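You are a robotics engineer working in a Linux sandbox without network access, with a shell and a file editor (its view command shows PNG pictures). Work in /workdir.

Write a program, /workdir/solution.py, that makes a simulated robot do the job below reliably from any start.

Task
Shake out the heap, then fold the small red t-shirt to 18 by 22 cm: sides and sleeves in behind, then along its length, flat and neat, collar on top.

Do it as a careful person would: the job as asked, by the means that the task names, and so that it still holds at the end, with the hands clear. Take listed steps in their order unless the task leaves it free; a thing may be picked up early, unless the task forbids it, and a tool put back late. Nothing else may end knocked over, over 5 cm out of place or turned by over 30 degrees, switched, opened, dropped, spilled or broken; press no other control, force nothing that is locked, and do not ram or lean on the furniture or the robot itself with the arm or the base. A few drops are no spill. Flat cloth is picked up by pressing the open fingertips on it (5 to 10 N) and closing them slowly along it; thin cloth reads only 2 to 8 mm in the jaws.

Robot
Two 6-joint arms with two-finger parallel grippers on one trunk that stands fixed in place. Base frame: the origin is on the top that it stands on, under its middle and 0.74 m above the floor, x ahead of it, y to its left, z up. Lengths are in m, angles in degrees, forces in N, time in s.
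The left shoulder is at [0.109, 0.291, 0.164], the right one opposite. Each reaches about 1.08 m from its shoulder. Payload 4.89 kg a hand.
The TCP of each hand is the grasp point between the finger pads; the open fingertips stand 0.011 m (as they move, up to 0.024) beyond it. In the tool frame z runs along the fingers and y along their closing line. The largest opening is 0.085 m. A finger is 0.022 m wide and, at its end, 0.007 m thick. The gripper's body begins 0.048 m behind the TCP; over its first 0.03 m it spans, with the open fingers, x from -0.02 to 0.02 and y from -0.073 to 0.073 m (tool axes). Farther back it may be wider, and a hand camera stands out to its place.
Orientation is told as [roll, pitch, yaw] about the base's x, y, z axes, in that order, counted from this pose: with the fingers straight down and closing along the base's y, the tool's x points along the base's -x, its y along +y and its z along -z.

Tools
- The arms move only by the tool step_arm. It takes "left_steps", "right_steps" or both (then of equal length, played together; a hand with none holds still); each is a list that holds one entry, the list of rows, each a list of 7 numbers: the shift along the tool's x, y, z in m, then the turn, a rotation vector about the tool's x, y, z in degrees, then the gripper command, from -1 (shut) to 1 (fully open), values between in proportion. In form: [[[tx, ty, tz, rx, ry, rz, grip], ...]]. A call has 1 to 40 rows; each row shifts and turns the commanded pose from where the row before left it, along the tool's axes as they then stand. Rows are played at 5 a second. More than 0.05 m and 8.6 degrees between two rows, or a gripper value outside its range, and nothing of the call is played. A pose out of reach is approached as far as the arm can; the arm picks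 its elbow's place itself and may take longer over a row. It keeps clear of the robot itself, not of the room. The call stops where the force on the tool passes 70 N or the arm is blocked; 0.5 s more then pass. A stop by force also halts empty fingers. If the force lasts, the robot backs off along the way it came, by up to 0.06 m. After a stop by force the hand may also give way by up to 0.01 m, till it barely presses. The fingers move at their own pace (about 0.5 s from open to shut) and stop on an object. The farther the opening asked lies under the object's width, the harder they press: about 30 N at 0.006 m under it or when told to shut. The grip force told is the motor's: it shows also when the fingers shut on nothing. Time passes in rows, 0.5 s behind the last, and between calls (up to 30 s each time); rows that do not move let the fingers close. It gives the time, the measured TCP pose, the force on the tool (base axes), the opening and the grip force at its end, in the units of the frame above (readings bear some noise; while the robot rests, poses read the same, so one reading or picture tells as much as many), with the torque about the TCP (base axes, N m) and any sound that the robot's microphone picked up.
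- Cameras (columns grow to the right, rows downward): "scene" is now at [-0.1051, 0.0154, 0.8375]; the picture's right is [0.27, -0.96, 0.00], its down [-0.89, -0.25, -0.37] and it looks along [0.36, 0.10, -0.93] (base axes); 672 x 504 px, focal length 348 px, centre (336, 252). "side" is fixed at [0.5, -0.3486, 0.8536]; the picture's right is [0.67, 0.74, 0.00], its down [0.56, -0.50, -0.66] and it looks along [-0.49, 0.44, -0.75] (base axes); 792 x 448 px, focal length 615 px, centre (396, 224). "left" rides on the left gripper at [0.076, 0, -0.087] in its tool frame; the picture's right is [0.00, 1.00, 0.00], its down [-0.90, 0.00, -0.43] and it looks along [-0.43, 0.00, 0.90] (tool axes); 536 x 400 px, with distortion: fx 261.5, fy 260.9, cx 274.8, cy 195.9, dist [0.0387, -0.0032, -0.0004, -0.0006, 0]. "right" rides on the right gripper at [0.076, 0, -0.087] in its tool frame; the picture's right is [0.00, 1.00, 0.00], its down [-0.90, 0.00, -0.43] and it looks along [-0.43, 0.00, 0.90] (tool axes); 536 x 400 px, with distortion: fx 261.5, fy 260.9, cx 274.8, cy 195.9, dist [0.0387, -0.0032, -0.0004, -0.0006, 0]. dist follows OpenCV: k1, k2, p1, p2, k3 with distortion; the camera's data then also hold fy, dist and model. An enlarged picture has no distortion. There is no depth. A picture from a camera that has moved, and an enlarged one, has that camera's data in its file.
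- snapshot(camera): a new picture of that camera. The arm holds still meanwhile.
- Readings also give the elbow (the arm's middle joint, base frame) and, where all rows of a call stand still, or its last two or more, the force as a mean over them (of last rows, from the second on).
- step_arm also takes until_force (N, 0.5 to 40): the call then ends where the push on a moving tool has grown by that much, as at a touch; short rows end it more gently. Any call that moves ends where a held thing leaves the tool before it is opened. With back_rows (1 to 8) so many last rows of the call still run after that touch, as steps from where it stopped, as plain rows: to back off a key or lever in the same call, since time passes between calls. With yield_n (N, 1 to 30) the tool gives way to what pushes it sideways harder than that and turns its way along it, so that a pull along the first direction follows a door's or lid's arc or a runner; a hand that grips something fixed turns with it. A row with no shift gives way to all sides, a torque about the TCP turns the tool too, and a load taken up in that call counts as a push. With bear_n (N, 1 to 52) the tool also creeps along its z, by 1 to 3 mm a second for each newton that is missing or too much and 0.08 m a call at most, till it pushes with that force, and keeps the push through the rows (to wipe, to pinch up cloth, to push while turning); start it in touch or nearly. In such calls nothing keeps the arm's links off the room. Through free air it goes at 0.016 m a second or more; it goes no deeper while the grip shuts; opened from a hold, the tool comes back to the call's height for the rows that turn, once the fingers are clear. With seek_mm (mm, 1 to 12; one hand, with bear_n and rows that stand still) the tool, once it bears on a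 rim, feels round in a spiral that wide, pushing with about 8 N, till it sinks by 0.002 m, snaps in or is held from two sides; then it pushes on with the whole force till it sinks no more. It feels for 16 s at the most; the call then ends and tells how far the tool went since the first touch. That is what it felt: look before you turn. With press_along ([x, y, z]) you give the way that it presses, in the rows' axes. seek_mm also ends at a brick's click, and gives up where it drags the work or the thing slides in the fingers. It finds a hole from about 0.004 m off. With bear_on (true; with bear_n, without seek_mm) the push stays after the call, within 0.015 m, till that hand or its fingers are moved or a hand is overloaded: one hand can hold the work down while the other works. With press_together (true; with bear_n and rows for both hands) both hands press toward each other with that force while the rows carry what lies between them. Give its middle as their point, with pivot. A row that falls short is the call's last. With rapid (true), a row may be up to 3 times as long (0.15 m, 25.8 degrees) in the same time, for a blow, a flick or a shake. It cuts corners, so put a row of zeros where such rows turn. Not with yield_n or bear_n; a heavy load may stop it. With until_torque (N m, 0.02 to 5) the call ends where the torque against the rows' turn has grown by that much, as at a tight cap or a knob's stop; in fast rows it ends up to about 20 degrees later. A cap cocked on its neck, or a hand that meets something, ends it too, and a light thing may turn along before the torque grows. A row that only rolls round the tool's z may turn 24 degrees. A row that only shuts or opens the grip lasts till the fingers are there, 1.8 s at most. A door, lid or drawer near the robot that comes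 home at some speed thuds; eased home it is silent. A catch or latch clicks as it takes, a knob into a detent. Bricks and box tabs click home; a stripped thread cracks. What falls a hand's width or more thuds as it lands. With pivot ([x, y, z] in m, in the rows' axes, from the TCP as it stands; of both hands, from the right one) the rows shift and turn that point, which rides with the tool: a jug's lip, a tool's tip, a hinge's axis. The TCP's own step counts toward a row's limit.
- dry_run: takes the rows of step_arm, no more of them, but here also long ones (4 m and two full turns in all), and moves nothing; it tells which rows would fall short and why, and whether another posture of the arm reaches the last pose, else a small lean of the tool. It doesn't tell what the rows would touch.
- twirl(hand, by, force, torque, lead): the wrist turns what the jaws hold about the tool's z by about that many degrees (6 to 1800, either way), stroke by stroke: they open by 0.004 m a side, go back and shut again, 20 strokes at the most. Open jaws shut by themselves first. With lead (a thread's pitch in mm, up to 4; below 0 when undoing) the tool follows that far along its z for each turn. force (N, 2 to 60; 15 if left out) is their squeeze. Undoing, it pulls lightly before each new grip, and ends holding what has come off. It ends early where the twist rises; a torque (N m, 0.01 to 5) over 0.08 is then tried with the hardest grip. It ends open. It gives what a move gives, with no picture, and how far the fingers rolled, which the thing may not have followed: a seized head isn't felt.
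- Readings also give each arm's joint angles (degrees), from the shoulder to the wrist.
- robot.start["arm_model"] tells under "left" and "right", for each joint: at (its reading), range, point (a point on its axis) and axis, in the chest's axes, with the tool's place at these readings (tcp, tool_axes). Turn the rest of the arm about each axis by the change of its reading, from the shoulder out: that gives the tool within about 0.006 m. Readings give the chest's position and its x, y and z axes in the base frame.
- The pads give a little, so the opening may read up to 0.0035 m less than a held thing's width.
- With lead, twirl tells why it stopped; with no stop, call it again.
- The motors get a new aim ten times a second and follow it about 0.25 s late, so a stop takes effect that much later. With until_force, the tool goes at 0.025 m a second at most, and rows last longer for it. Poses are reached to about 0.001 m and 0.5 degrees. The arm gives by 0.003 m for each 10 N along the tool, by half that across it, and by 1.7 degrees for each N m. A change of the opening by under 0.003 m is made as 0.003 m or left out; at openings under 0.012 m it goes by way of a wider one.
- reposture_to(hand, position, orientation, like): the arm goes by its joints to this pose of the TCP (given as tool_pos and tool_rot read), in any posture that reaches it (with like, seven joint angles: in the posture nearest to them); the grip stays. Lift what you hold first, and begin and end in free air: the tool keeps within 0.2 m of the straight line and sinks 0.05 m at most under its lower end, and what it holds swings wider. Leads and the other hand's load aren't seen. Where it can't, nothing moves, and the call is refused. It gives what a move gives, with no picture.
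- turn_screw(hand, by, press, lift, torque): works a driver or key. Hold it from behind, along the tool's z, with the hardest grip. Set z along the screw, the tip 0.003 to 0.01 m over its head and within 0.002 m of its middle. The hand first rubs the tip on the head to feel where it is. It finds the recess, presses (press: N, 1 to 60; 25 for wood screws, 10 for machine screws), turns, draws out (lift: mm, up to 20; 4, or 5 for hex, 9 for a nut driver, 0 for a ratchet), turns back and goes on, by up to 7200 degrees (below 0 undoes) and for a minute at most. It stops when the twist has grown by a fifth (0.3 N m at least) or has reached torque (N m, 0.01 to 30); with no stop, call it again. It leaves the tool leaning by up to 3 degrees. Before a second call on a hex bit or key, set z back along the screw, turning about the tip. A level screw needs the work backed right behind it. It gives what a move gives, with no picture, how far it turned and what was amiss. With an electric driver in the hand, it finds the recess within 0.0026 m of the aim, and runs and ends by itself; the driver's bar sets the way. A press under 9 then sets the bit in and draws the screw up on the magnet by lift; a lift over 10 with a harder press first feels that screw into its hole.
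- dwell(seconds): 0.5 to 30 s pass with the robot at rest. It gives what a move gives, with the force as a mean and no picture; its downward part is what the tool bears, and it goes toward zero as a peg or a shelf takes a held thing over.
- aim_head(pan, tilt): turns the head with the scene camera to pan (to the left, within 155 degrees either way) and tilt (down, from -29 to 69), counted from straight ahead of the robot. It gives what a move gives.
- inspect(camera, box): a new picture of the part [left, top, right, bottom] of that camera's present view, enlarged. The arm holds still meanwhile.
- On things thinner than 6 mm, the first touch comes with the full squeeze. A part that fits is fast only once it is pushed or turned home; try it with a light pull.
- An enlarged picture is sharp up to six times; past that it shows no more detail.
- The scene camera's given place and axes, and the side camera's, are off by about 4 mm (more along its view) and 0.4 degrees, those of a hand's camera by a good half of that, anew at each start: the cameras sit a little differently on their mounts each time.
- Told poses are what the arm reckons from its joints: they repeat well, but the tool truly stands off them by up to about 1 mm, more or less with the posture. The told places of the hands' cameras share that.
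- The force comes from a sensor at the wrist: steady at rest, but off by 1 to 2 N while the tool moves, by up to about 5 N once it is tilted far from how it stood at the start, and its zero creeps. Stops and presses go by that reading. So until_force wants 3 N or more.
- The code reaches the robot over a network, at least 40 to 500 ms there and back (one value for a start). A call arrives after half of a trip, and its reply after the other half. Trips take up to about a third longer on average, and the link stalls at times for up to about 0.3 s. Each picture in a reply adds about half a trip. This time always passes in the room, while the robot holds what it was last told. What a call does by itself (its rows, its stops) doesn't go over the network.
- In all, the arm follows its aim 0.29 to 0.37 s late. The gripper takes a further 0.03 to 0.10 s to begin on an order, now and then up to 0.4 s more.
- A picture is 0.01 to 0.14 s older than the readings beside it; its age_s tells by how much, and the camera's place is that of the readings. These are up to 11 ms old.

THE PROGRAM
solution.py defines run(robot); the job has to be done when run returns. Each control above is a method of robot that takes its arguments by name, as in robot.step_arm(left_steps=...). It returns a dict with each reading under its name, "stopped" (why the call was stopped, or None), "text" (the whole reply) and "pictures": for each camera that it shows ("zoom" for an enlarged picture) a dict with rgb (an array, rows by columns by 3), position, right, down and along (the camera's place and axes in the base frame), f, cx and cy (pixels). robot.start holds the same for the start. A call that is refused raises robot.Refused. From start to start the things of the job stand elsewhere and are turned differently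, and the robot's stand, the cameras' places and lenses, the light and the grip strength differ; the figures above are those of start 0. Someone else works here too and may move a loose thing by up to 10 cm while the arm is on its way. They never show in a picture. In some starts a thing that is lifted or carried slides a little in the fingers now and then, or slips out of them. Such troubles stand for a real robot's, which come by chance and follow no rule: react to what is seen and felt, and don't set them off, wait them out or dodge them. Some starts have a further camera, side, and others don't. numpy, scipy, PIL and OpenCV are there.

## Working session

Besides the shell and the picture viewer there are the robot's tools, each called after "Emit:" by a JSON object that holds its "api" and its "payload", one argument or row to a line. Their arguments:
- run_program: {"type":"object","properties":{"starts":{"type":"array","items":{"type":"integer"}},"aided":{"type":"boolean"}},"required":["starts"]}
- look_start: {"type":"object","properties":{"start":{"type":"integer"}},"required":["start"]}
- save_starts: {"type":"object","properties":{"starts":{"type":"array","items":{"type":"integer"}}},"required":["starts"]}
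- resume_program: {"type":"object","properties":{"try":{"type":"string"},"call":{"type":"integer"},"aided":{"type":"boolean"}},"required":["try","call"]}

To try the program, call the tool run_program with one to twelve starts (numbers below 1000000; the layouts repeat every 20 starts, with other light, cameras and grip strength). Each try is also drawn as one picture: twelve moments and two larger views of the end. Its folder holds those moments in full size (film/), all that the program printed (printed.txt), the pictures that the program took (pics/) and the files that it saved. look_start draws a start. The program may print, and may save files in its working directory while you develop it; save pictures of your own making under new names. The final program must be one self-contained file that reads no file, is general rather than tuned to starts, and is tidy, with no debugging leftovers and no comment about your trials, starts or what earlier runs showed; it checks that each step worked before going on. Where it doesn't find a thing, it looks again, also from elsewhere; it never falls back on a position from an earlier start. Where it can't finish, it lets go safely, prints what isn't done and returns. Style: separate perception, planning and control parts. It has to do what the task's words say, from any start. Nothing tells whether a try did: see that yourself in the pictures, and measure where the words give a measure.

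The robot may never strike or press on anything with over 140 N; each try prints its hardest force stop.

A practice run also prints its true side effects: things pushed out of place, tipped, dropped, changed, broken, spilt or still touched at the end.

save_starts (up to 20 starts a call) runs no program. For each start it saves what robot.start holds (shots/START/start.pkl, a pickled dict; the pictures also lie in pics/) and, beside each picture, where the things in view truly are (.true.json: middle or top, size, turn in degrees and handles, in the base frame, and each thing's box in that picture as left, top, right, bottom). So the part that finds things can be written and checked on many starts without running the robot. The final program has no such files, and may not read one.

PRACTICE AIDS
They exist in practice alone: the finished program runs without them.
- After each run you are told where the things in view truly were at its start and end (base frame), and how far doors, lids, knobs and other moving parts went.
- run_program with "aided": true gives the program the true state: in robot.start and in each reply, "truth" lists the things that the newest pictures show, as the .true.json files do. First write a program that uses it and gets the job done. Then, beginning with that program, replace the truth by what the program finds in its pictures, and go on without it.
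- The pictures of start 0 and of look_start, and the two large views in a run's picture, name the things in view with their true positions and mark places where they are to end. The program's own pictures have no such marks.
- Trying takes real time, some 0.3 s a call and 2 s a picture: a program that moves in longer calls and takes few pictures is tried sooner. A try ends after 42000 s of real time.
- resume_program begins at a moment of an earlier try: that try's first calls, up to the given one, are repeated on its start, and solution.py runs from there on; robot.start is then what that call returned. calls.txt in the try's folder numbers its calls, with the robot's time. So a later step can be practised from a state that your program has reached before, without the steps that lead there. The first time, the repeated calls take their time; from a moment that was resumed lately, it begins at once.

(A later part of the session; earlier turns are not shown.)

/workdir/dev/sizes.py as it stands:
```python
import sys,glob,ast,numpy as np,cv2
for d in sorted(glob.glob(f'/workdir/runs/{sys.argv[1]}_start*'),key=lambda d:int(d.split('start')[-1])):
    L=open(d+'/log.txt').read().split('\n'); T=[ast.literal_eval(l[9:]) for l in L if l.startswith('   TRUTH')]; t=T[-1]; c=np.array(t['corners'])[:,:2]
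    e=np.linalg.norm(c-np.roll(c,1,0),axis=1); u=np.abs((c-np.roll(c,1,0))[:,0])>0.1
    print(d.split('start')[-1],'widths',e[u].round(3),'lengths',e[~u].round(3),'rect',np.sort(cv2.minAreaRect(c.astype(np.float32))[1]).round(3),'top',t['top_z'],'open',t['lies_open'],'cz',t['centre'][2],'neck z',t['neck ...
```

```bash
cd /workdir && ls && ls runs | tail -30 && python dev/sizes.py 032; for d in runs/032_start*; do echo == $d; grep -E "Trying|Setback|REPINCH|Not |folded|top_z" $d/log.txt $d/printed.txt | cut -c1-220; done
```

```text
__pycache__
dev
pics
runs
shots
solution.py
src
src_old_010
src_old_013
src_old_015
src_old_018
src_old_023
start0
024_start101
024_start102
024_start103
024_start104
024_start105
024_start106
024_start107
024_start108
024_start109
024_start110
024_start111
025_start109
026_start109
027_start109
028_start109
029_start109
030_start109
031_start109
032_start112
032_start113
032_start114
032_start115
032_start116
032_start117
032_start118
032_start119
032_start120
032_start121
032_start126
032_start129
112 widths [0.182 0.174] lengths [0.219 0.219] rect [0.182 0.219] top 0.036 open 0.28 cz 0.011 neck z 0.008 ['[0.1868, 0.2281, 0.9749]']
113 widths [0.181 0.181] lengths [0.214 0.215] rect [0.181 0.215] top 0.038 open 0.28 cz 0.011 neck z 0.008 ['[0.1967, 0.2235, 0.9629]']
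114 widths [0.159 0.173] lengths [0.211 0.196] rect [0.172 0.211] top 0.039 open 0.25 cz 0.012 neck z 0.012 ['[0.1785, 0.2175, 0.9435]']
115 widths [0.181 0.171] lengths [0.206 0.215] rect [0.181 0.215] top 0.038 open 0.28 cz 0.011 neck z 0.009 ['[0.193, 0.2247, 0.9587] ']
116 widths [0.169 0.164] lengths [0.219 0.221] rect [0.169 0.223] top 0.033 open 0.27 cz 0.012 neck z 0.008 ['[0.1836, 0.2322, 0.9576]']
117 widths [0.18  0.164] lengths [0.212 0.213] rect [0.18  0.213] top 0.039 open 0.26 cz 0.012 neck z 0.007 ['[0.1792, 0.2213, 0.9802]']
118 widths [0.174 0.177] lengths [0.204 0.219] rect [0.177 0.219] top 0.051 open 0.27 cz 0.012 neck z 0.029 ['[0.1892, 0.2233, 0.9366]']
119 widths [0.168 0.173] lengths [0.22  0.214] rect [0.173 0.22 ] top 0.045 open 0.27 cz 0.012 neck z 0.006 ['[0.1872, 0.2247, 0.9695]']
120 widths [0.174 0.174] lengths [0.213 0.214] rect [0.174 0.215] top 0.054 open 0.27 cz 0.012 neck z 0.027 ['[0.2008, 0.2228, 0.9186]']
121 widths [0.184 0.174] lengths [0.211 0.211] rect [0.184 0.214] top 0.035 open 0.27 cz 0.011 neck z 0.006 ['[0.1882, 0.223, 0.9696] ']
126 widths [0.17  0.165] lengths [0.208 0.214] rect [0.17  0.214] top 0.034 open 0.25 cz 0.013 neck z 0.016 ['[0.1801, 0.2193, 0.9798]']
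129 widths [0.173 0.176] lengths [0.224 0.222] rect [0.176 0.224] top 0.033 open 0.28 cz 0.011 neck z 0.02 ['[0.1874, 0.2269, 0.978] ']
== runs/032_start112
runs/032_start112/log.txt:   TRUTH {'centre': [0.238, 0.07, 0.032], 'corners': [[0.286, -0.047, 0.008], [0.336, 0.026, 0.002], [0.167, 0.17, 0.004], [0.137, 0.121, 0.004]], 'top_z': 0.111, 'own_corners': [[0.159, 0.066, 
runs/032_start112/log.txt:   TRUTH {'centre': [0.238, 0.07, 0.032], 'corners': [[0.286, -0.047, 0.008], [0.336, 0.026, 0.002], [0.167, 0.17, 0.004], [0.137, 0.121, 0.004]], 'top_z': 0.111, 'own_corners': [[0.159, 0.066, 
runs/032_start112/log.txt:   TRUTH {'centre': [0.238, 0.07, 0.032], 'corners': [[0.286, -0.047, 0.008], [0.336, 0.026, 0.002], [0.167, 0.17, 0.004], [0.137, 0.121, 0.004]], 'top_z': 0.111, 'own_corners': [[0.159, 0.066, 
runs/032_start112/log.txt:   TRUTH {'centre': [0.405, 0.047, 0.447], 'corners': [[0.393, -0.207, 0.531], [0.398, -0.203, 0.528], [0.406, 0.313, 0.532], [0.406, 0.313, 0.532]], 'top_z': 0.541, 'own_corners': [[0.397, 0.17
runs/032_start112/log.txt:   TRUTH {'centre': [0.464, 0.05, 0.007], 'corners': [[0.305, -0.134, 0.008], [0.556, -0.183, 0.012], [0.528, 0.302, 0.013], [0.253, 0.17, 0.002]], 'top_z': 0.034, 'own_corners': [[0.253, 0.17, 
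runs/032_start112/log.txt:   TRUTH {'centre': [0.405, 0.056, 0.325], 'corners': [[0.443, -0.098, 0.175], [0.441, 0.221, 0.195], [0.385, 0.248, 0.205], [0.369, -0.136, 0.203]], 'top_z': 0.545, 'own_corners': [[0.404, 0.21
runs/032_start112/log.txt:   TRUTH {'centre': [0.352, 0.024, 0.004], 'corners': [[0.203, -0.193, 0.006], [0.516, -0.2, 0.012], [0.565, 0.128, 0.008], [0.115, 0.129, 0.007]], 'top_z': 0.027, 'own_corners': [[0.516, -0.2, 
runs/032_start112/log.txt:   TRUTH {'centre': [0.357, 0.022, 0.004], 'corners': [[0.202, -0.191, 0.006], [0.518, -0.202, 0.011], [0.594, 0.113, 0.008], [0.113, 0.125, 0.005]], 'top_z': 0.019, 'own_corners': [[0.518, -0.2
runs/032_start112/log.txt:   TRUTH {'centre': [0.381, 0.018, 0.005], 'corners': [[0.507, -0.207, 0.012], [0.586, 0.111, 0.006], [0.273, 0.21, 0.01], [0.26, -0.207, 0.007]], 'top_z': 0.024, 'own_corners': [[0.507, -0.207,
runs/032_start112/log.txt:   TRUTH {'centre': [0.362, 0.016, 0.008], 'corners': [[0.272, -0.21, 0.008], [0.452, -0.21, 0.008], [0.441, 0.208, 0.003], [0.285, 0.209, 0.011]], 'top_z': 0.034, 'own_corners': [[0.385, -0.206
runs/032_start112/log.txt:   TRUTH {'centre': [0.363, -0.072, 0.014], 'corners': [[0.274, -0.199, 0.009], [0.455, -0.2, 0.007], [0.45, 0.017, 0.012], [0.275, 0.019, 0.01]], 'top_z': 0.042, 'own_corners': [[0.388, -0.196,
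runs/032_start112/log.txt:   TRUTH {'centre': [0.363, -0.072, 0.011], 'corners': [[0.273, -0.199, 0.007], [0.455, -0.2, 0.005], [0.45, 0.019, 0.011], [0.276, 0.02, 0.009]], 'top_z': 0.036, 'own_corners': [[0.389, -0.196,
runs/032_start112/log.txt:The shirt is folded to 17.2 by 22.3 cm
== runs/032_start113
runs/032_start113/log.txt:   TRUTH {'centre': [0.188, 0.07, 0.032], 'corners': [[0.236, -0.047, 0.008], [0.286, 0.026, 0.002], [0.117, 0.17, 0.004], [0.087, 0.121, 0.004]], 'top_z': 0.111, 'own_corners': [[0.109, 0.066, 
runs/032_start113/log.txt:   TRUTH {'centre': [0.188, 0.07, 0.032], 'corners': [[0.236, -0.047, 0.008], [0.286, 0.026, 0.002], [0.117, 0.17, 0.004], [0.087, 0.121, 0.004]], 'top_z': 0.111, 'own_corners': [[0.109, 0.066, 
runs/032_start113/log.txt:   TRUTH {'centre': [0.188, 0.07, 0.032], 'corners': [[0.236, -0.047, 0.008], [0.286, 0.026, 0.002], [0.117, 0.17, 0.004], [0.087, 0.121, 0.004]], 'top_z': 0.111, 'own_corners': [[0.109, 0.066, 
runs/032_start113/log.txt:   TRUTH {'centre': [0.404, 0.068, 0.445], 'corners': [[0.394, -0.188, 0.526], [0.394, -0.188, 0.526], [0.401, 0.283, 0.528], [0.385, 0.269, 0.493]], 'top_z': 0.541, 'own_corners': [[0.391, 0.21
runs/032_start113/log.txt:   TRUTH {'centre': [0.414, 0.066, 0.008], 'corners': [[0.252, -0.104, 0.007], [0.507, -0.174, 0.012], [0.491, 0.279, 0.005], [0.223, 0.206, 0.002]], 'top_z': 0.031, 'own_corners': [[0.223, 0.20
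runs/032_start113/log.txt:   TRUTH {'centre': [0.402, 0.058, 0.319], 'corners': [[0.362, -0.114, 0.192], [0.437, -0.112, 0.175], [0.431, 0.239, 0.192], [0.386, 0.257, 0.215]], 'top_z': 0.542, 'own_corners': [[0.398, 0.21
runs/032_start113/log.txt:   TRUTH {'centre': [0.315, 0.033, 0.004], 'corners': [[0.161, -0.184, 0.004], [0.471, -0.19, 0.007], [0.519, 0.143, 0.01], [0.076, 0.145, 0.002]], 'top_z': 0.025, 'own_corners': [[0.477, -0.181
runs/032_start113/log.txt:   TRUTH {'centre': [0.316, 0.032, 0.003], 'corners': [[0.161, -0.184, 0.004], [0.472, -0.19, 0.007], [0.545, 0.133, 0.004], [0.077, 0.14, 0.001]], 'top_z': 0.021, 'own_corners': [[0.478, -0.181
runs/032_start113/log.txt:   TRUTH {'centre': [0.341, 0.026, 0.005], 'corners': [[0.46, -0.198, 0.009], [0.54, 0.133, 0.004], [0.253, 0.238, 0.002], [0.22, -0.2, 0.013]], 'top_z': 0.027, 'own_corners': [[0.464, -0.188, 0
runs/032_start113/log.txt:   TRUTH {'centre': [0.322, 0.023, 0.008], 'corners': [[0.233, -0.207, 0.013], [0.407, -0.207, 0.011], [0.41, 0.204, 0.003], [0.26, 0.235, 0.002]], 'top_z': 0.029, 'own_corners': [[0.343, -0.189
runs/032_start113/log.txt:   TRUTH {'centre': [0.315, -0.083, 0.012], 'corners': [[0.234, -0.211, 0.012], [0.414, -0.197, 0.009], [0.397, 0.017, 0.018], [0.216, 0.0, 0.015]], 'top_z': 0.038, 'own_corners': [[0.347, -0.18
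runs/032_start113/log.txt:   TRUTH {'centre': [0.314, -0.082, 0.011], 'corners': [[0.233, -0.211, 0.01], [0.413, -0.197, 0.009], [0.396, 0.017, 0.018], [0.216, 0.002, 0.012]], 'top_z': 0.038, 'own_corners': [[0.346, -0.1
runs/032_start113/log.txt:The shirt is folded to 18.2 by 21.9 cm
== runs/032_start114
runs/032_start114/log.txt:   TRUTH {'centre': [0.182, 0.002, 0.032], 'corners': [[0.253, -0.098, 0.004], [0.283, -0.05, 0.004], [0.134, 0.119, 0.008], [0.084, 0.046, 0.002]], 'top_z': 0.111, 'own_corners': [[0.261, 0.006
runs/032_start114/log.txt:   TRUTH {'centre': [0.182, 0.002, 0.032], 'corners': [[0.253, -0.098, 0.004], [0.283, -0.05, 0.004], [0.134, 0.119, 0.008], [0.084, 0.046, 0.002]], 'top_z': 0.111, 'own_corners': [[0.261, 0.006
runs/032_start114/log.txt:   TRUTH {'centre': [0.182, 0.002, 0.032], 'corners': [[0.253, -0.098, 0.004], [0.283, -0.05, 0.004], [0.134, 0.119, 0.008], [0.084, 0.046, 0.002]], 'top_z': 0.111, 'own_corners': [[0.261, 0.006
runs/032_start114/log.txt:   TRUTH {'centre': [0.393, 0.06, 0.442], 'corners': [[0.398, -0.206, 0.531], [0.398, -0.206, 0.531], [0.403, 0.313, 0.528], [0.403, 0.313, 0.528]], 'top_z': 0.536, 'own_corners': [[0.407, -0.06
runs/032_start114/log.txt:   TRUTH {'centre': [0.409, 0.03, 0.006], 'corners': [[0.482, -0.217, 0.007], [0.503, 0.244, 0.004], [0.246, 0.21, 0.002], [0.204, -0.096, 0.003]], 'top_z': 0.03, 'own_corners': [[0.204, -0.096,
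runs/032_start114/log.txt:   TRUTH {'centre': [0.402, 0.057, 0.323], 'corners': [[0.429, -0.115, 0.19], [0.442, 0.225, 0.195], [0.378, 0.244, 0.205], [0.369, -0.104, 0.206]], 'top_z': 0.54, 'own_corners': [[0.399, -0.115
runs/032_start114/log.txt:   TRUTH {'centre': [0.313, 0.025, 0.005], 'corners': [[0.162, -0.2, 0.008], [0.465, -0.201, 0.004], [0.529, 0.135, 0.017], [0.088, 0.126, 0.014]], 'top_z': 0.033, 'own_corners': [[0.164, -0.197
runs/032_start114/log.txt:   TRUTH {'centre': [0.397, 0.05, 0.32], 'corners': [[0.406, -0.159, 0.207], [0.426, -0.164, 0.21], [0.424, 0.223, 0.202], [0.381, 0.238, 0.181]], 'top_z': 0.54, 'own_corners': [[0.399, -0.118, 
runs/032_start114/log.txt:   TRUTH {'centre': [0.303, 0.03, 0.004], 'corners': [[0.158, -0.202, 0.002], [0.47, -0.195, 0.002], [0.454, 0.183, 0.007], [0.058, 0.134, 0.005]], 'top_z': 0.032, 'own_corners': [[0.47, -0.195,
runs/032_start114/log.txt:   TRUTH {'centre': [0.318, 0.037, 0.003], 'corners': [[0.177, -0.194, 0.002], [0.489, -0.182, 0.002], [0.48, 0.184, 0.01], [0.06, 0.123, 0.002]], 'top_z': 0.02, 'own_corners': [[0.489, -0.182, 
runs/032_start114/log.txt:   TRUTH {'centre': [0.34, 0.036, 0.005], 'corners': [[0.239, -0.196, 0.006], [0.479, -0.184, 0.002], [0.475, 0.177, 0.008], [0.219, 0.222, 0.011]], 'top_z': 0.023, 'own_corners': [[0.479, -0.18
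runs/032_start114/log.txt:   TRUTH {'centre': [0.32, 0.032, 0.008], 'corners': [[0.251, -0.197, 0.005], [0.403, -0.18, 0.017], [0.386, 0.229, 0.003], [0.23, 0.221, 0.011]], 'top_z': 0.035, 'own_corners': [[0.403, -0.18, 
runs/032_start114/log.txt:   TRUTH {'centre': [0.325, -0.066, 0.014], 'corners': [[0.248, -0.183, 0.004], [0.406, -0.17, 0.01], [0.406, 0.026, 0.014], [0.234, 0.027, 0.008]], 'top_z': 0.043, 'own_corners': [[0.377, -0.16
runs/032_start114/log.txt:   TRUTH {'centre': [0.326, -0.066, 0.012], 'corners': [[0.248, -0.183, 0.003], [0.406, -0.17, 0.01], [0.407, 0.026, 0.012], [0.234, 0.028, 0.006]], 'top_z': 0.039, 'own_corners': [[0.377, -0.16
runs/032_start114/log.txt:The shirt is folded to 16.3 by 21.3 cm
== runs/032_start115
runs/032_start115/log.txt:   TRUTH {'centre': [0.238, 0.07, 0.032], 'corners': [[0.286, -0.047, 0.008], [0.336, 0.026, 0.002], [0.167, 0.17, 0.004], [0.137, 0.121, 0.004]], 'top_z': 0.111, 'own_corners': [[0.159, 0.066, 
runs/032_start115/log.txt:   TRUTH {'centre': [0.238, 0.07, 0.032], 'corners': [[0.286, -0.047, 0.008], [0.336, 0.026, 0.002], [0.167, 0.17, 0.004], [0.137, 0.121, 0.004]], 'top_z': 0.111, 'own_corners': [[0.159, 0.066, 
runs/032_start115/log.txt:   TRUTH {'centre': [0.238, 0.07, 0.032], 'corners': [[0.286, -0.047, 0.008], [0.336, 0.026, 0.002], [0.167, 0.17, 0.004], [0.137, 0.121, 0.004]], 'top_z': 0.111, 'own_corners': [[0.159, 0.066, 
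runs/032_start115/log.txt:   TRUTH {'centre': [0.401, 0.064, 0.447], 'corners': [[0.391, -0.192, 0.528], [0.391, -0.192, 0.528], [0.399, 0.29, 0.53], [0.399, 0.29, 0.53]], 'top_z': 0.546, 'own_corners': [[0.389, 0.204, 0
runs/032_start115/log.txt:   TRUTH {'centre': [0.462, 0.05, 0.008], 'corners': [[0.288, -0.096, 0.011], [0.558, -0.175, 0.004], [0.539, 0.277, 0.013], [0.281, 0.206, 0.002]], 'top_z': 0.038, 'own_corners': [[0.281, 0.206
runs/032_start115/log.txt:   TRUTH {'centre': [0.399, 0.048, 0.32], 'corners': [[0.359, -0.123, 0.196], [0.432, -0.128, 0.178], [0.423, 0.23, 0.19], [0.374, 0.24, 0.197]], 'top_z': 0.54, 'own_corners': [[0.398, 0.213, 0.
runs/032_start115/log.txt:   TRUTH {'centre': [0.353, 0.031, 0.004], 'corners': [[0.508, -0.196, 0.011], [0.574, 0.13, 0.005], [0.125, 0.145, 0.017], [0.208, -0.194, 0.004]], 'top_z': 0.026, 'own_corners': [[0.514, -0.18
runs/032_start115/log.txt:   TRUTH {'centre': [0.353, 0.03, 0.004], 'corners': [[0.508, -0.196, 0.011], [0.59, 0.125, 0.008], [0.112, 0.136, 0.011], [0.208, -0.194, 0.004]], 'top_z': 0.02, 'own_corners': [[0.514, -0.188,
runs/032_start115/log.txt:   TRUTH {'centre': [0.378, 0.028, 0.005], 'corners': [[0.261, -0.198, 0.013], [0.499, -0.198, 0.013], [0.584, 0.124, 0.011], [0.26, 0.216, 0.011]], 'top_z': 0.021, 'own_corners': [[0.502, -0.18
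runs/032_start115/log.txt:   TRUTH {'centre': [0.357, 0.024, 0.008], 'corners': [[0.274, -0.203, 0.013], [0.452, -0.205, 0.002], [0.442, 0.2, 0.02], [0.269, 0.214, 0.011]], 'top_z': 0.031, 'own_corners': [[0.389, -0.203,
runs/032_start115/log.txt:   TRUTH {'centre': [0.358, -0.07, 0.014], 'corners': [[0.267, -0.188, 0.013], [0.448, -0.195, 0.002], [0.44, 0.018, 0.017], [0.267, 0.015, 0.015]], 'top_z': 0.042, 'own_corners': [[0.384, -0.19
runs/032_start115/log.txt:   TRUTH {'centre': [0.359, -0.07, 0.011], 'corners': [[0.267, -0.188, 0.013], [0.448, -0.195, 0.002], [0.439, 0.02, 0.012], [0.268, 0.018, 0.014]], 'top_z': 0.038, 'own_corners': [[0.384, -0.19
runs/032_start115/log.txt:The shirt is folded to 17.8 by 22.0 cm
== runs/032_start116
runs/032_start116/log.txt:   TRUTH {'centre': [0.238, 0.07, 0.032], 'corners': [[0.286, -0.047, 0.008], [0.336, 0.026, 0.002], [0.167, 0.17, 0.004], [0.137, 0.121, 0.004]], 'top_z': 0.111, 'own_corners': [[0.159, 0.066, 
runs/032_start116/log.txt:   TRUTH {'centre': [0.238, 0.07, 0.032], 'corners': [[0.286, -0.047, 0.008], [0.336, 0.026, 0.002], [0.167, 0.17, 0.004], [0.137, 0.121, 0.004]], 'top_z': 0.111, 'own_corners': [[0.159, 0.066, 
runs/032_start116/log.txt:   TRUTH {'centre': [0.238, 0.07, 0.032], 'corners': [[0.286, -0.047, 0.008], [0.336, 0.026, 0.002], [0.167, 0.17, 0.004], [0.137, 0.121, 0.004]], 'top_z': 0.111, 'own_corners': [[0.159, 0.066, 
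runs/032_start116/log.txt:   TRUTH {'centre': [0.394, 0.041, 0.445], 'corners': [[0.384, -0.217, 0.526], [0.384, -0.217, 0.526], [0.394, 0.301, 0.53], [0.393, 0.3, 0.536]], 'top_z': 0.545, 'own_corners': [[0.39, 0.17, 0.
runs/032_start116/log.txt:   TRUTH {'centre': [0.458, 0.023, 0.007], 'corners': [[0.27, -0.132, 0.01], [0.542, -0.211, 0.002], [0.555, 0.257, 0.011], [0.264, 0.178, 0.002]], 'top_z': 0.031, 'own_corners': [[0.264, 0.178,
runs/032_start116/log.txt:   TRUTH {'centre': [0.395, 0.051, 0.323], 'corners': [[0.361, -0.141, 0.202], [0.428, -0.11, 0.185], [0.411, 0.236, 0.197], [0.371, 0.248, 0.213]], 'top_z': 0.542, 'own_corners': [[0.392, 0.215
runs/032_start116/log.txt:   TRUTH {'centre': [0.36, 0.021, 0.005], 'corners': [[0.22, -0.209, 0.002], [0.516, -0.202, 0.007], [0.566, 0.132, 0.009], [0.141, 0.107, 0.027]], 'top_z': 0.031, 'own_corners': [[0.515, -0.198
< truncated lines 123-162 >
...corners': [[0.261, 0.006
runs/032_start119/log.txt:   TRUTH {'centre': [0.388, 0.036, 0.444], 'corners': [[0.39, -0.178, 0.528], [0.404, -0.168, 0.492], [0.402, 0.29, 0.53], [0.402, 0.29, 0.53]], 'top_z': 0.539, 'own_corners': [[0.398, -0.106, 0
runs/032_start119/log.txt:   TRUTH {'centre': [0.417, 0.01, 0.006], 'corners': [[0.491, -0.195, 0.026], [0.513, 0.24, 0.002], [0.249, 0.174, 0.003], [0.237, -0.14, 0.005]], 'top_z': 0.037, 'own_corners': [[0.237, -0.14, 
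runs/032_start119/log.txt:   TRUTH {'centre': [0.395, 0.055, 0.32], 'corners': [[0.362, -0.13, 0.209], [0.401, -0.148, 0.226], [0.424, 0.236, 0.181], [0.355, 0.228, 0.196]], 'top_z': 0.538, 'own_corners': [[0.393, -0.113
runs/032_start119/log.txt:   TRUTH {'centre': [0.317, 0.032, 0.004], 'corners': [[0.157, -0.194, 0.011], [0.475, -0.193, 0.013], [0.554, 0.14, 0.014], [0.097, 0.138, 0.005]], 'top_z': 0.027, 'own_corners': [[0.157, -0.19
runs/032_start119/log.txt:   TRUTH {'centre': [0.389, 0.051, 0.32], 'corners': [[0.402, -0.124, 0.217], [0.426, 0.221, 0.193], [0.363, 0.239, 0.18], [0.358, -0.141, 0.224]], 'top_z': 0.543, 'own_corners': [[0.392, -0.117
runs/032_start119/log.txt:   TRUTH {'centre': [0.318, 0.016, 0.004], 'corners': [[0.467, -0.207, 0.008], [0.493, 0.147, 0.008], [0.074, 0.129, 0.009], [0.168, -0.206, 0.006]], 'top_z': 0.033, 'own_corners': [[0.468, -0.2
runs/032_start119/log.txt:   TRUTH {'centre': [0.329, 0.021, 0.003], 'corners': [[0.178, -0.202, 0.004], [0.481, -0.195, 0.008], [0.508, 0.157, 0.002], [0.077, 0.119, 0.009]], 'top_z': 0.021, 'own_corners': [[0.482, -0.1
runs/032_start119/log.txt:   TRUTH {'centre': [0.35, 0.019, 0.005], 'corners': [[0.239, -0.207, 0.002], [0.469, -0.198, 0.008], [0.497, 0.157, 0.003], [0.235, 0.212, 0.007]], 'top_z': 0.022, 'own_corners': [[0.47, -0.191
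runs/032_start119/log.txt:   TRUTH {'centre': [0.33, 0.017, 0.008], 'corners': [[0.248, -0.208, 0.002], [0.406, -0.209, 0.004], [0.408, 0.206, 0.002], [0.248, 0.213, 0.007]], 'top_z': 0.036, 'own_corners': [[0.4, -0.195,
runs/032_start119/log.txt:   TRUTH {'centre': [0.329, -0.071, 0.014], 'corners': [[0.241, -0.196, 0.013], [0.408, -0.2, 0.005], [0.414, 0.021, 0.006], [0.239, 0.013, 0.021]], 'top_z': 0.049, 'own_corners': [[0.393, -0.19
runs/032_start119/log.txt:   TRUTH {'centre': [0.33, -0.071, 0.012], 'corners': [[0.408, -0.2, 0.006], [0.415, 0.02, 0.007], [0.242, 0.018, 0.018], [0.24, -0.196, 0.012]], 'top_z': 0.045, 'own_corners': [[0.392, -0.189, 
runs/032_start119/log.txt:The shirt is folded to 17.2 by 22.0 cm
== runs/032_start120
runs/032_start120/log.txt:   TRUTH {'centre': [0.188, 0.07, 0.032], 'corners': [[0.236, -0.047, 0.008], [0.286, 0.026, 0.002], [0.117, 0.17, 0.004], [0.087, 0.121, 0.004]], 'top_z': 0.111, 'own_corners': [[0.109, 0.066, 
runs/032_start120/log.txt:   TRUTH {'centre': [0.188, 0.07, 0.032], 'corners': [[0.236, -0.047, 0.008], [0.286, 0.026, 0.002], [0.117, 0.17, 0.004], [0.087, 0.121, 0.004]], 'top_z': 0.111, 'own_corners': [[0.109, 0.066, 
runs/032_start120/log.txt:   TRUTH {'centre': [0.188, 0.07, 0.032], 'corners': [[0.236, -0.047, 0.008], [0.286, 0.026, 0.002], [0.117, 0.17, 0.004], [0.087, 0.121, 0.004]], 'top_z': 0.111, 'own_corners': [[0.109, 0.066, 
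runs/032_start120/log.txt:   TRUTH {'centre': [0.401, 0.048, 0.444], 'corners': [[0.388, -0.207, 0.529], [0.388, -0.207, 0.529], [0.402, 0.314, 0.532], [0.402, 0.314, 0.532]], 'top_z': 0.538, 'own_corners': [[0.395, 0.17
runs/032_start120/log.txt:   TRUTH {'centre': [0.415, 0.044, 0.008], 'corners': [[0.255, -0.134, 0.007], [0.511, -0.184, 0.011], [0.486, 0.3, 0.009], [0.211, 0.169, 0.002]], 'top_z': 0.029, 'own_corners': [[0.211, 0.169,
runs/032_start120/log.txt:   TRUTH {'centre': [0.4, 0.054, 0.322], 'corners': [[0.355, -0.128, 0.202], [0.427, -0.115, 0.182], [0.427, 0.228, 0.183], [0.363, 0.234, 0.199]], 'top_z': 0.54, 'own_corners': [[0.399, 0.22, 0
runs/032_start120/log.txt:   TRUTH {'centre': [0.295, 0.002, 0.004], 'corners': [[0.162, -0.231, 0.012], [0.465, -0.212, 0.008], [0.518, 0.117, 0.013], [0.057, 0.097, 0.008]], 'top_z': 0.031, 'own_corners': [[0.467, -0.2
runs/032_start120/log.txt:   TRUTH {'centre': [0.319, 0.0, 0.005], 'corners': [[0.22, -0.236, 0.004], [0.454, -0.221, 0.008], [0.517, 0.115, 0.012], [0.192, 0.18, 0.008]], 'top_z': 0.028, 'own_corners': [[0.455, -0.217, 
runs/032_start120/log.txt:   TRUTH {'centre': [0.3, -0.005, 0.008], 'corners': [[0.232, -0.24, 0.004], [0.406, -0.229, 0.005], [0.374, 0.186, 0.007], [0.198, 0.176, 0.008]], 'top_z': 0.028, 'own_corners': [[0.343, -0.225
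runs/032_start120/log.txt:Trying again: the cloth has slipped
runs/032_start120/log.txt:   TRUTH {'centre': [0.29, 0.004, 0.009], 'corners': [[0.233, -0.23, 0.003], [0.407, -0.214, 0.006], [0.332, 0.147, 0.01], [0.197, 0.18, 0.011]], 'top_z': 0.044, 'own_corners': [[0.343, -0.21, 0
runs/032_start120/log.txt:   TRUTH {'centre': [0.315, -0.113, 0.014], 'corners': [[0.232, -0.236, 0.002], [0.406, -0.228, 0.003], [0.397, -0.018, 0.014], [0.223, -0.024, 0.012]], 'top_z': 0.055, 'own_corners': [[0.342, -
runs/032_start120/log.txt:   TRUTH {'centre': [0.315, -0.113, 0.012], 'corners': [[0.232, -0.236, 0.002], [0.406, -0.228, 0.002], [0.397, -0.014, 0.014], [0.223, -0.023, 0.01]], 'top_z': 0.054, 'own_corners': [[0.344, -0
runs/032_start120/log.txt:The shirt is folded to 18.6 by 21.8 cm
== runs/032_start121
runs/032_start121/log.txt:   TRUTH {'centre': [0.232, 0.052, 0.032], 'corners': [[0.303, -0.048, 0.004], [0.333, 0.0, 0.004], [0.185, 0.169, 0.008], [0.134, 0.096, 0.002]], 'top_z': 0.111, 'own_corners': [[0.311, 0.056, 
runs/032_start121/log.txt:   TRUTH {'centre': [0.232, 0.052, 0.032], 'corners': [[0.303, -0.048, 0.004], [0.333, 0.0, 0.004], [0.185, 0.169, 0.008], [0.134, 0.096, 0.002]], 'top_z': 0.111, 'own_corners': [[0.311, 0.056, 
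runs/032_start121/log.txt:   TRUTH {'centre': [0.232, 0.052, 0.032], 'corners': [[0.303, -0.048, 0.004], [0.333, 0.0, 0.004], [0.185, 0.169, 0.008], [0.134, 0.096, 0.002]], 'top_z': 0.111, 'own_corners': [[0.311, 0.056, 
runs/032_start121/log.txt:   TRUTH {'centre': [0.392, 0.029, 0.444], 'corners': [[0.395, -0.19, 0.527], [0.395, -0.19, 0.527], [0.405, 0.281, 0.534], [0.403, 0.28, 0.528]], 'top_z': 0.539, 'own_corners': [[0.407, -0.112,
runs/032_start121/log.txt:   TRUTH {'centre': [0.455, 0.023, 0.006], 'corners': [[0.538, -0.182, 0.004], [0.539, 0.269, 0.01], [0.28, 0.174, 0.002], [0.284, -0.137, 0.002]], 'top_z': 0.031, 'own_corners': [[0.284, -0.137
runs/032_start121/log.txt:   TRUTH {'centre': [0.4, 0.053, 0.32], 'corners': [[0.361, -0.144, 0.21], [0.395, -0.156, 0.213], [0.436, 0.225, 0.179], [0.361, 0.238, 0.201]], 'top_z': 0.537, 'own_corners': [[0.398, -0.119, 
runs/032_start121/log.txt:   TRUTH {'centre': [0.364, 0.024, 0.004], 'corners': [[0.2, -0.205, 0.005], [0.507, -0.199, 0.01], [0.6, 0.111, 0.013], [0.134, 0.125, 0.019]], 'top_z': 0.029, 'own_corners': [[0.2, -0.205, 0.0
runs/032_start121/log.txt:   TRUTH {'centre': [0.399, 0.042, 0.319], 'corners': [[0.432, -0.123, 0.169], [0.433, 0.23, 0.206], [0.388, 0.223, 0.175], [0.357, -0.139, 0.202]], 'top_z': 0.543, 'own_corners': [[0.396, 0.217
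runs/032_start121/log.txt:   TRUTH {'centre': [0.344, 0.025, 0.004], 'corners': [[0.192, -0.199, 0.009], [0.504, -0.203, 0.011], [0.53, 0.159, 0.009], [0.103, 0.137, 0.008]], 'top_z': 0.034, 'own_corners': [[0.504, -0.20
runs/032_start121/log.txt:   TRUTH {'centre': [0.354, 0.028, 0.003], 'corners': [[0.203, -0.194, 0.01], [0.517, -0.196, 0.011], [0.544, 0.162, 0.002], [0.1, 0.122, 0.006]], 'top_z': 0.022, 'own_corners': [[0.517, -0.196,
runs/032_start121/log.txt:   TRUTH {'centre': [0.374, 0.027, 0.005], 'corners': [[0.254, -0.197, 0.002], [0.506, -0.199, 0.01], [0.532, 0.164, 0.004], [0.257, 0.219, 0.007]], 'top_z': 0.023, 'own_corners': [[0.506, -0.19
runs/032_start121/log.txt:   TRUTH {'centre': [0.353, 0.024, 0.008], 'corners': [[0.269, -0.202, 0.004], [0.45, -0.2, 0.008], [0.433, 0.212, 0.005], [0.265, 0.218, 0.007]], 'top_z': 0.034, 'own_corners': [[0.385, -0.202,
runs/032_start121/log.txt:   TRUTH {'centre': [0.355, -0.065, 0.014], 'corners': [[0.266, -0.188, 0.003], [0.448, -0.187, 0.01], [0.435, 0.025, 0.015], [0.262, 0.02, 0.015]], 'top_z': 0.04, 'own_corners': [[0.382, -0.187
runs/032_start121/log.txt:   TRUTH {'centre': [0.355, -0.064, 0.011], 'corners': [[0.266, -0.188, 0.002], [0.45, -0.187, 0.008], [0.436, 0.024, 0.003], [0.262, 0.023, 0.014]], 'top_z': 0.035, 'own_corners': [[0.385, -0.1
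runs/032_start121/log.txt:The shirt is folded to 17.3 by 21.8 cm
== runs/032_start126
runs/032_start126/log.txt:   TRUTH {'centre': [0.182, 0.052, 0.032], 'corners': [[0.253, -0.048, 0.004], [0.283, 0.0, 0.004], [0.135, 0.169, 0.008], [0.084, 0.096, 0.002]], 'top_z': 0.111, 'own_corners': [[0.261, 0.056, 
runs/032_start126/log.txt:   TRUTH {'centre': [0.182, 0.052, 0.032], 'corners': [[0.253, -0.048, 0.004], [0.283, 0.0, 0.004], [0.135, 0.169, 0.008], [0.084, 0.096, 0.002]], 'top_z': 0.111, 'own_corners': [[0.261, 0.056, 
runs/032_start126/log.txt:   TRUTH {'centre': [0.182, 0.052, 0.032], 'corners': [[0.253, -0.048, 0.004], [0.283, 0.0, 0.004], [0.135, 0.169, 0.008], [0.084, 0.096, 0.002]], 'top_z': 0.111, 'own_corners': [[0.261, 0.056, 
runs/032_start126/log.txt:   TRUTH {'centre': [0.39, 0.062, 0.44], 'corners': [[0.389, -0.196, 0.522], [0.389, -0.196, 0.522], [0.404, 0.315, 0.528], [0.404, 0.315, 0.528]], 'top_z': 0.537, 'own_corners': [[0.398, -0.065
runs/032_start126/log.txt:   TRUTH {'centre': [0.419, 0.031, 0.006], 'corners': [[0.503, -0.212, 0.01], [0.504, 0.254, 0.003], [0.253, 0.216, 0.003], [0.213, -0.097, 0.005]], 'top_z': 0.03, 'own_corners': [[0.213, -0.097
runs/032_start126/log.txt:   TRUTH {'centre': [0.395, 0.059, 0.322], 'corners': [[0.388, -0.133, 0.239], [0.426, -0.109, 0.221], [0.435, 0.225, 0.184], [0.366, 0.25, 0.201]], 'top_z': 0.539, 'own_corners': [[0.393, -0.11
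runs/032_start126/log.txt:   TRUTH {'centre': [0.318, 0.028, 0.004], 'corners': [[0.154, -0.195, 0.01], [0.464, -0.2, 0.008], [0.552, 0.124, 0.016], [0.09, 0.128, 0.013]], 'top_z': 0.026, 'own_corners': [[0.154, -0.195, 
runs/032_start126/log.txt:   TRUTH {'centre': [0.393, 0.05, 0.315], 'corners': [[0.382, -0.15, 0.197], [0.418, -0.142, 0.201], [0.425, 0.271, 0.201], [0.407, 0.266, 0.206]], 'top_z': 0.54, 'own_corners': [[0.395, 0.222, 
runs/032_start126/log.txt:   TRUTH {'centre': [0.304, 0.04, 0.004], 'corners': [[0.156, -0.197, 0.007], [0.477, -0.178, 0.002], [0.463, 0.196, 0.01], [0.138, 0.188, 0.009]], 'top_z': 0.031, 'own_corners': [[0.477, -0.178
runs/032_start126/log.txt:   TRUTH {'centre': [0.296, 0.054, 0.004], 'corners': [[0.152, -0.181, 0.007], [0.473, -0.156, 0.002], [0.477, 0.192, 0.009], [0.126, 0.193, 0.005]], 'top_z': 0.028, 'own_corners': [[0.473, -0.1
runs/032_start126/log.txt:   TRUTH {'centre': [0.316, 0.055, 0.006], 'corners': [[0.217, -0.176, 0.002], [0.462, -0.158, 0.003], [0.462, 0.194, 0.01], [0.196, 0.243, 0.004]], 'top_z': 0.032, 'own_corners': [[0.462, -0.15
runs/032_start126/log.txt:   TRUTH {'centre': [0.292, 0.05, 0.008], 'corners': [[0.23, -0.181, 0.002], [0.396, -0.163, 0.013], [0.355, 0.248, 0.008], [0.206, 0.246, 0.005]], 'top_z': 0.039, 'own_corners': [[0.343, -0.167
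runs/032_start126/log.txt:   TRUTH {'centre': [0.303, -0.043, 0.015], 'corners': [[0.23, -0.168, 0.002], [0.393, -0.152, 0.013], [0.372, 0.061, 0.019], [0.209, 0.038, 0.007]], 'top_z': 0.054, 'own_corners': [[0.334, -0.1
runs/032_start126/log.txt:   TRUTH {'centre': [0.304, -0.043, 0.013], 'corners': [[0.23, -0.168, 0.002], [0.399, -0.149, 0.012], [0.372, 0.063, 0.018], [0.209, 0.039, 0.008]], 'top_z': 0.034, 'own_corners': [[0.338, -0.1
runs/032_start126/log.txt:The shirt is folded to 16.5 by 21.4 cm
== runs/032_start129
runs/032_start129/log.txt:   TRUTH {'centre': [0.232, 0.052, 0.032], 'corners': [[0.303, -0.048, 0.004], [0.333, 0.0, 0.004], [0.185, 0.169, 0.008], [0.134, 0.096, 0.002]], 'top_z': 0.111, 'own_corners': [[0.311, 0.056, 
runs/032_start129/log.txt:   TRUTH {'centre': [0.232, 0.052, 0.032], 'corners': [[0.303, -0.048, 0.004], [0.333, 0.0, 0.004], [0.185, 0.169, 0.008], [0.134, 0.096, 0.002]], 'top_z': 0.111, 'own_corners': [[0.311, 0.056, 
runs/032_start129/log.txt:   TRUTH {'centre': [0.232, 0.052, 0.032], 'corners': [[0.303, -0.048, 0.004], [0.333, 0.0, 0.004], [0.185, 0.169, 0.008], [0.134, 0.096, 0.002]], 'top_z': 0.111, 'own_corners': [[0.311, 0.056, 
runs/032_start129/log.txt:   TRUTH {'centre': [0.394, 0.051, 0.44], 'corners': [[0.395, -0.205, 0.53], [0.395, -0.205, 0.524], [0.406, 0.302, 0.531], [0.406, 0.302, 0.531]], 'top_z': 0.539, 'own_corners': [[0.405, -0.076
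runs/032_start129/log.txt:   TRUTH {'centre': [0.453, 0.058, 0.007], 'corners': [[0.264, -0.096, 0.003], [0.542, -0.182, 0.01], [0.542, 0.293, 0.009], [0.27, 0.214, 0.002]], 'top_z': 0.032, 'own_corners': [[0.264, -0.096
runs/032_start129/log.txt:   TRUTH {'centre': [0.394, 0.05, 0.321], 'corners': [[0.409, -0.129, 0.228], [0.427, 0.228, 0.191], [0.365, 0.25, 0.2], [0.352, -0.121, 0.198]], 'top_z': 0.539, 'own_corners': [[0.393, -0.123, 
runs/032_start129/log.txt:   TRUTH {'centre': [0.369, 0.031, 0.004], 'corners': [[0.207, -0.196, 0.011], [0.517, -0.198, 0.004], [0.608, 0.133, 0.011], [0.149, 0.133, 0.005]], 'top_z': 0.023, 'own_corners': [[0.207, -0.1
runs/032_start129/log.txt:   TRUTH {'centre': [0.394, 0.047, 0.321], 'corners': [[0.362, -0.117, 0.184], [0.426, -0.154, 0.207], [0.429, 0.23, 0.204], [0.362, 0.218, 0.174]], 'top_z': 0.538, 'own_corners': [[0.395, -0.12
runs/032_start129/log.txt:   TRUTH {'centre': [0.364, 0.018, 0.004], 'corners': [[0.526, -0.192, 0.008], [0.581, 0.107, 0.002], [0.121, 0.133, 0.002], [0.218, -0.201, 0.012]], 'top_z': 0.025, 'own_corners': [[0.515, -0.2
runs/032_start129/log.txt:   TRUTH {'centre': [0.37, 0.02, 0.004], 'corners': [[0.222, -0.199, 0.013], [0.533, -0.186, 0.008], [0.602, 0.107, 0.002], [0.12, 0.119, 0.002]], 'top_z': 0.024, 'own_corners': [[0.522, -0.194,
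runs/032_start129/log.txt:   TRUTH {'centre': [0.397, 0.017, 0.005], 'corners': [[0.281, -0.209, 0.002], [0.523, -0.189, 0.008], [0.596, 0.107, 0.009], [0.289, 0.213, 0.006]], 'top_z': 0.028, 'own_corners': [[0.513, -0.1
runs/032_start129/log.txt:   TRUTH {'centre': [0.382, 0.015, 0.008], 'corners': [[0.294, -0.213, 0.002], [0.46, -0.212, 0.012], [0.468, 0.198, 0.008], [0.302, 0.214, 0.007]], 'top_z': 0.037, 'own_corners': [[0.396, -0.18
runs/032_start129/log.txt:   TRUTH {'centre': [0.375, -0.083, 0.012], 'corners': [[0.299, -0.217, 0.002], [0.47, -0.202, 0.01], [0.454, 0.019, 0.012], [0.277, 0.005, 0.006]], 'top_z': 0.034, 'own_corners': [[0.403, -0.18
runs/032_start129/log.txt:   TRUTH {'centre': [0.375, -0.083, 0.011], 'corners': [[0.299, -0.217, 0.002], [0.471, -0.202, 0.01], [0.454, 0.019, 0.01], [0.278, 0.006, 0.004]], 'top_z': 0.033, 'own_corners': [[0.403, -0.18
runs/032_start129/log.txt:The shirt is folded to 17.2 by 22.2 cm
```

```bash
cd /workdir && python dev/finals.py 032 4 0.0006; cat dev/finals.py; wc -l src/*.py
```

```text
import sys,glob,ast,re; sys.path.insert(0,'/workdir/dev')
from S import *; import util
ims=[]
for run in sys.argv[1].split(','):
  for d in sorted(glob.glob(f'/workdir/runs/{run}_start*'),key=lambda d:int(d.split('start')[-1])):
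    fs=sorted(glob.glob(d+'/pics/*zoom.png'),key=lambda f:int(f.split('/')[-1].split('_')[0]))
    try: L=open(d+'/log.txt').read()
    except: L=open(d+'/printed.txt').read()
    if 'packet' not in L and 'folded to' not in L: continue
    p=util.load(fs[-1][:-4])
    try: o=red_outline(p,Grid((0,-0.5),(0.7,0.5),0.002))
    except Setback: continue
    c=o.centre; res=float(sys.argv[3]) if len(sys.argv)>3 else 0.001
    g=Grid(c-[0.13,0.15],c+[0.13-res/2,0.15-res/2],res,origin=(0,0,0.02))
    im=g.draw(p)[::-1,::-1,::-1].copy()
    im=np.clip(im*(200/np.percentile(im[...,2][im[...,2]>1.8*im[...,1].astype(float)],95)),0,255).astype(np.uint8)
    cv2.putText(im,d.split('/')[-1].replace('_start','/'),(3,16),0,0.55,(255,255,255),2); ims.append(im)
cv2.imwrite('/workdir/dev/v.jpg',util.grid(ims,int(sys.argv[2])),[1,92])
   51 src/p0.py
  294 src/p1.py
  155 src/p2a.py
  348 src/p2b.py
  168 src/p3.py
  250 src/p4.py
 1266 total
```

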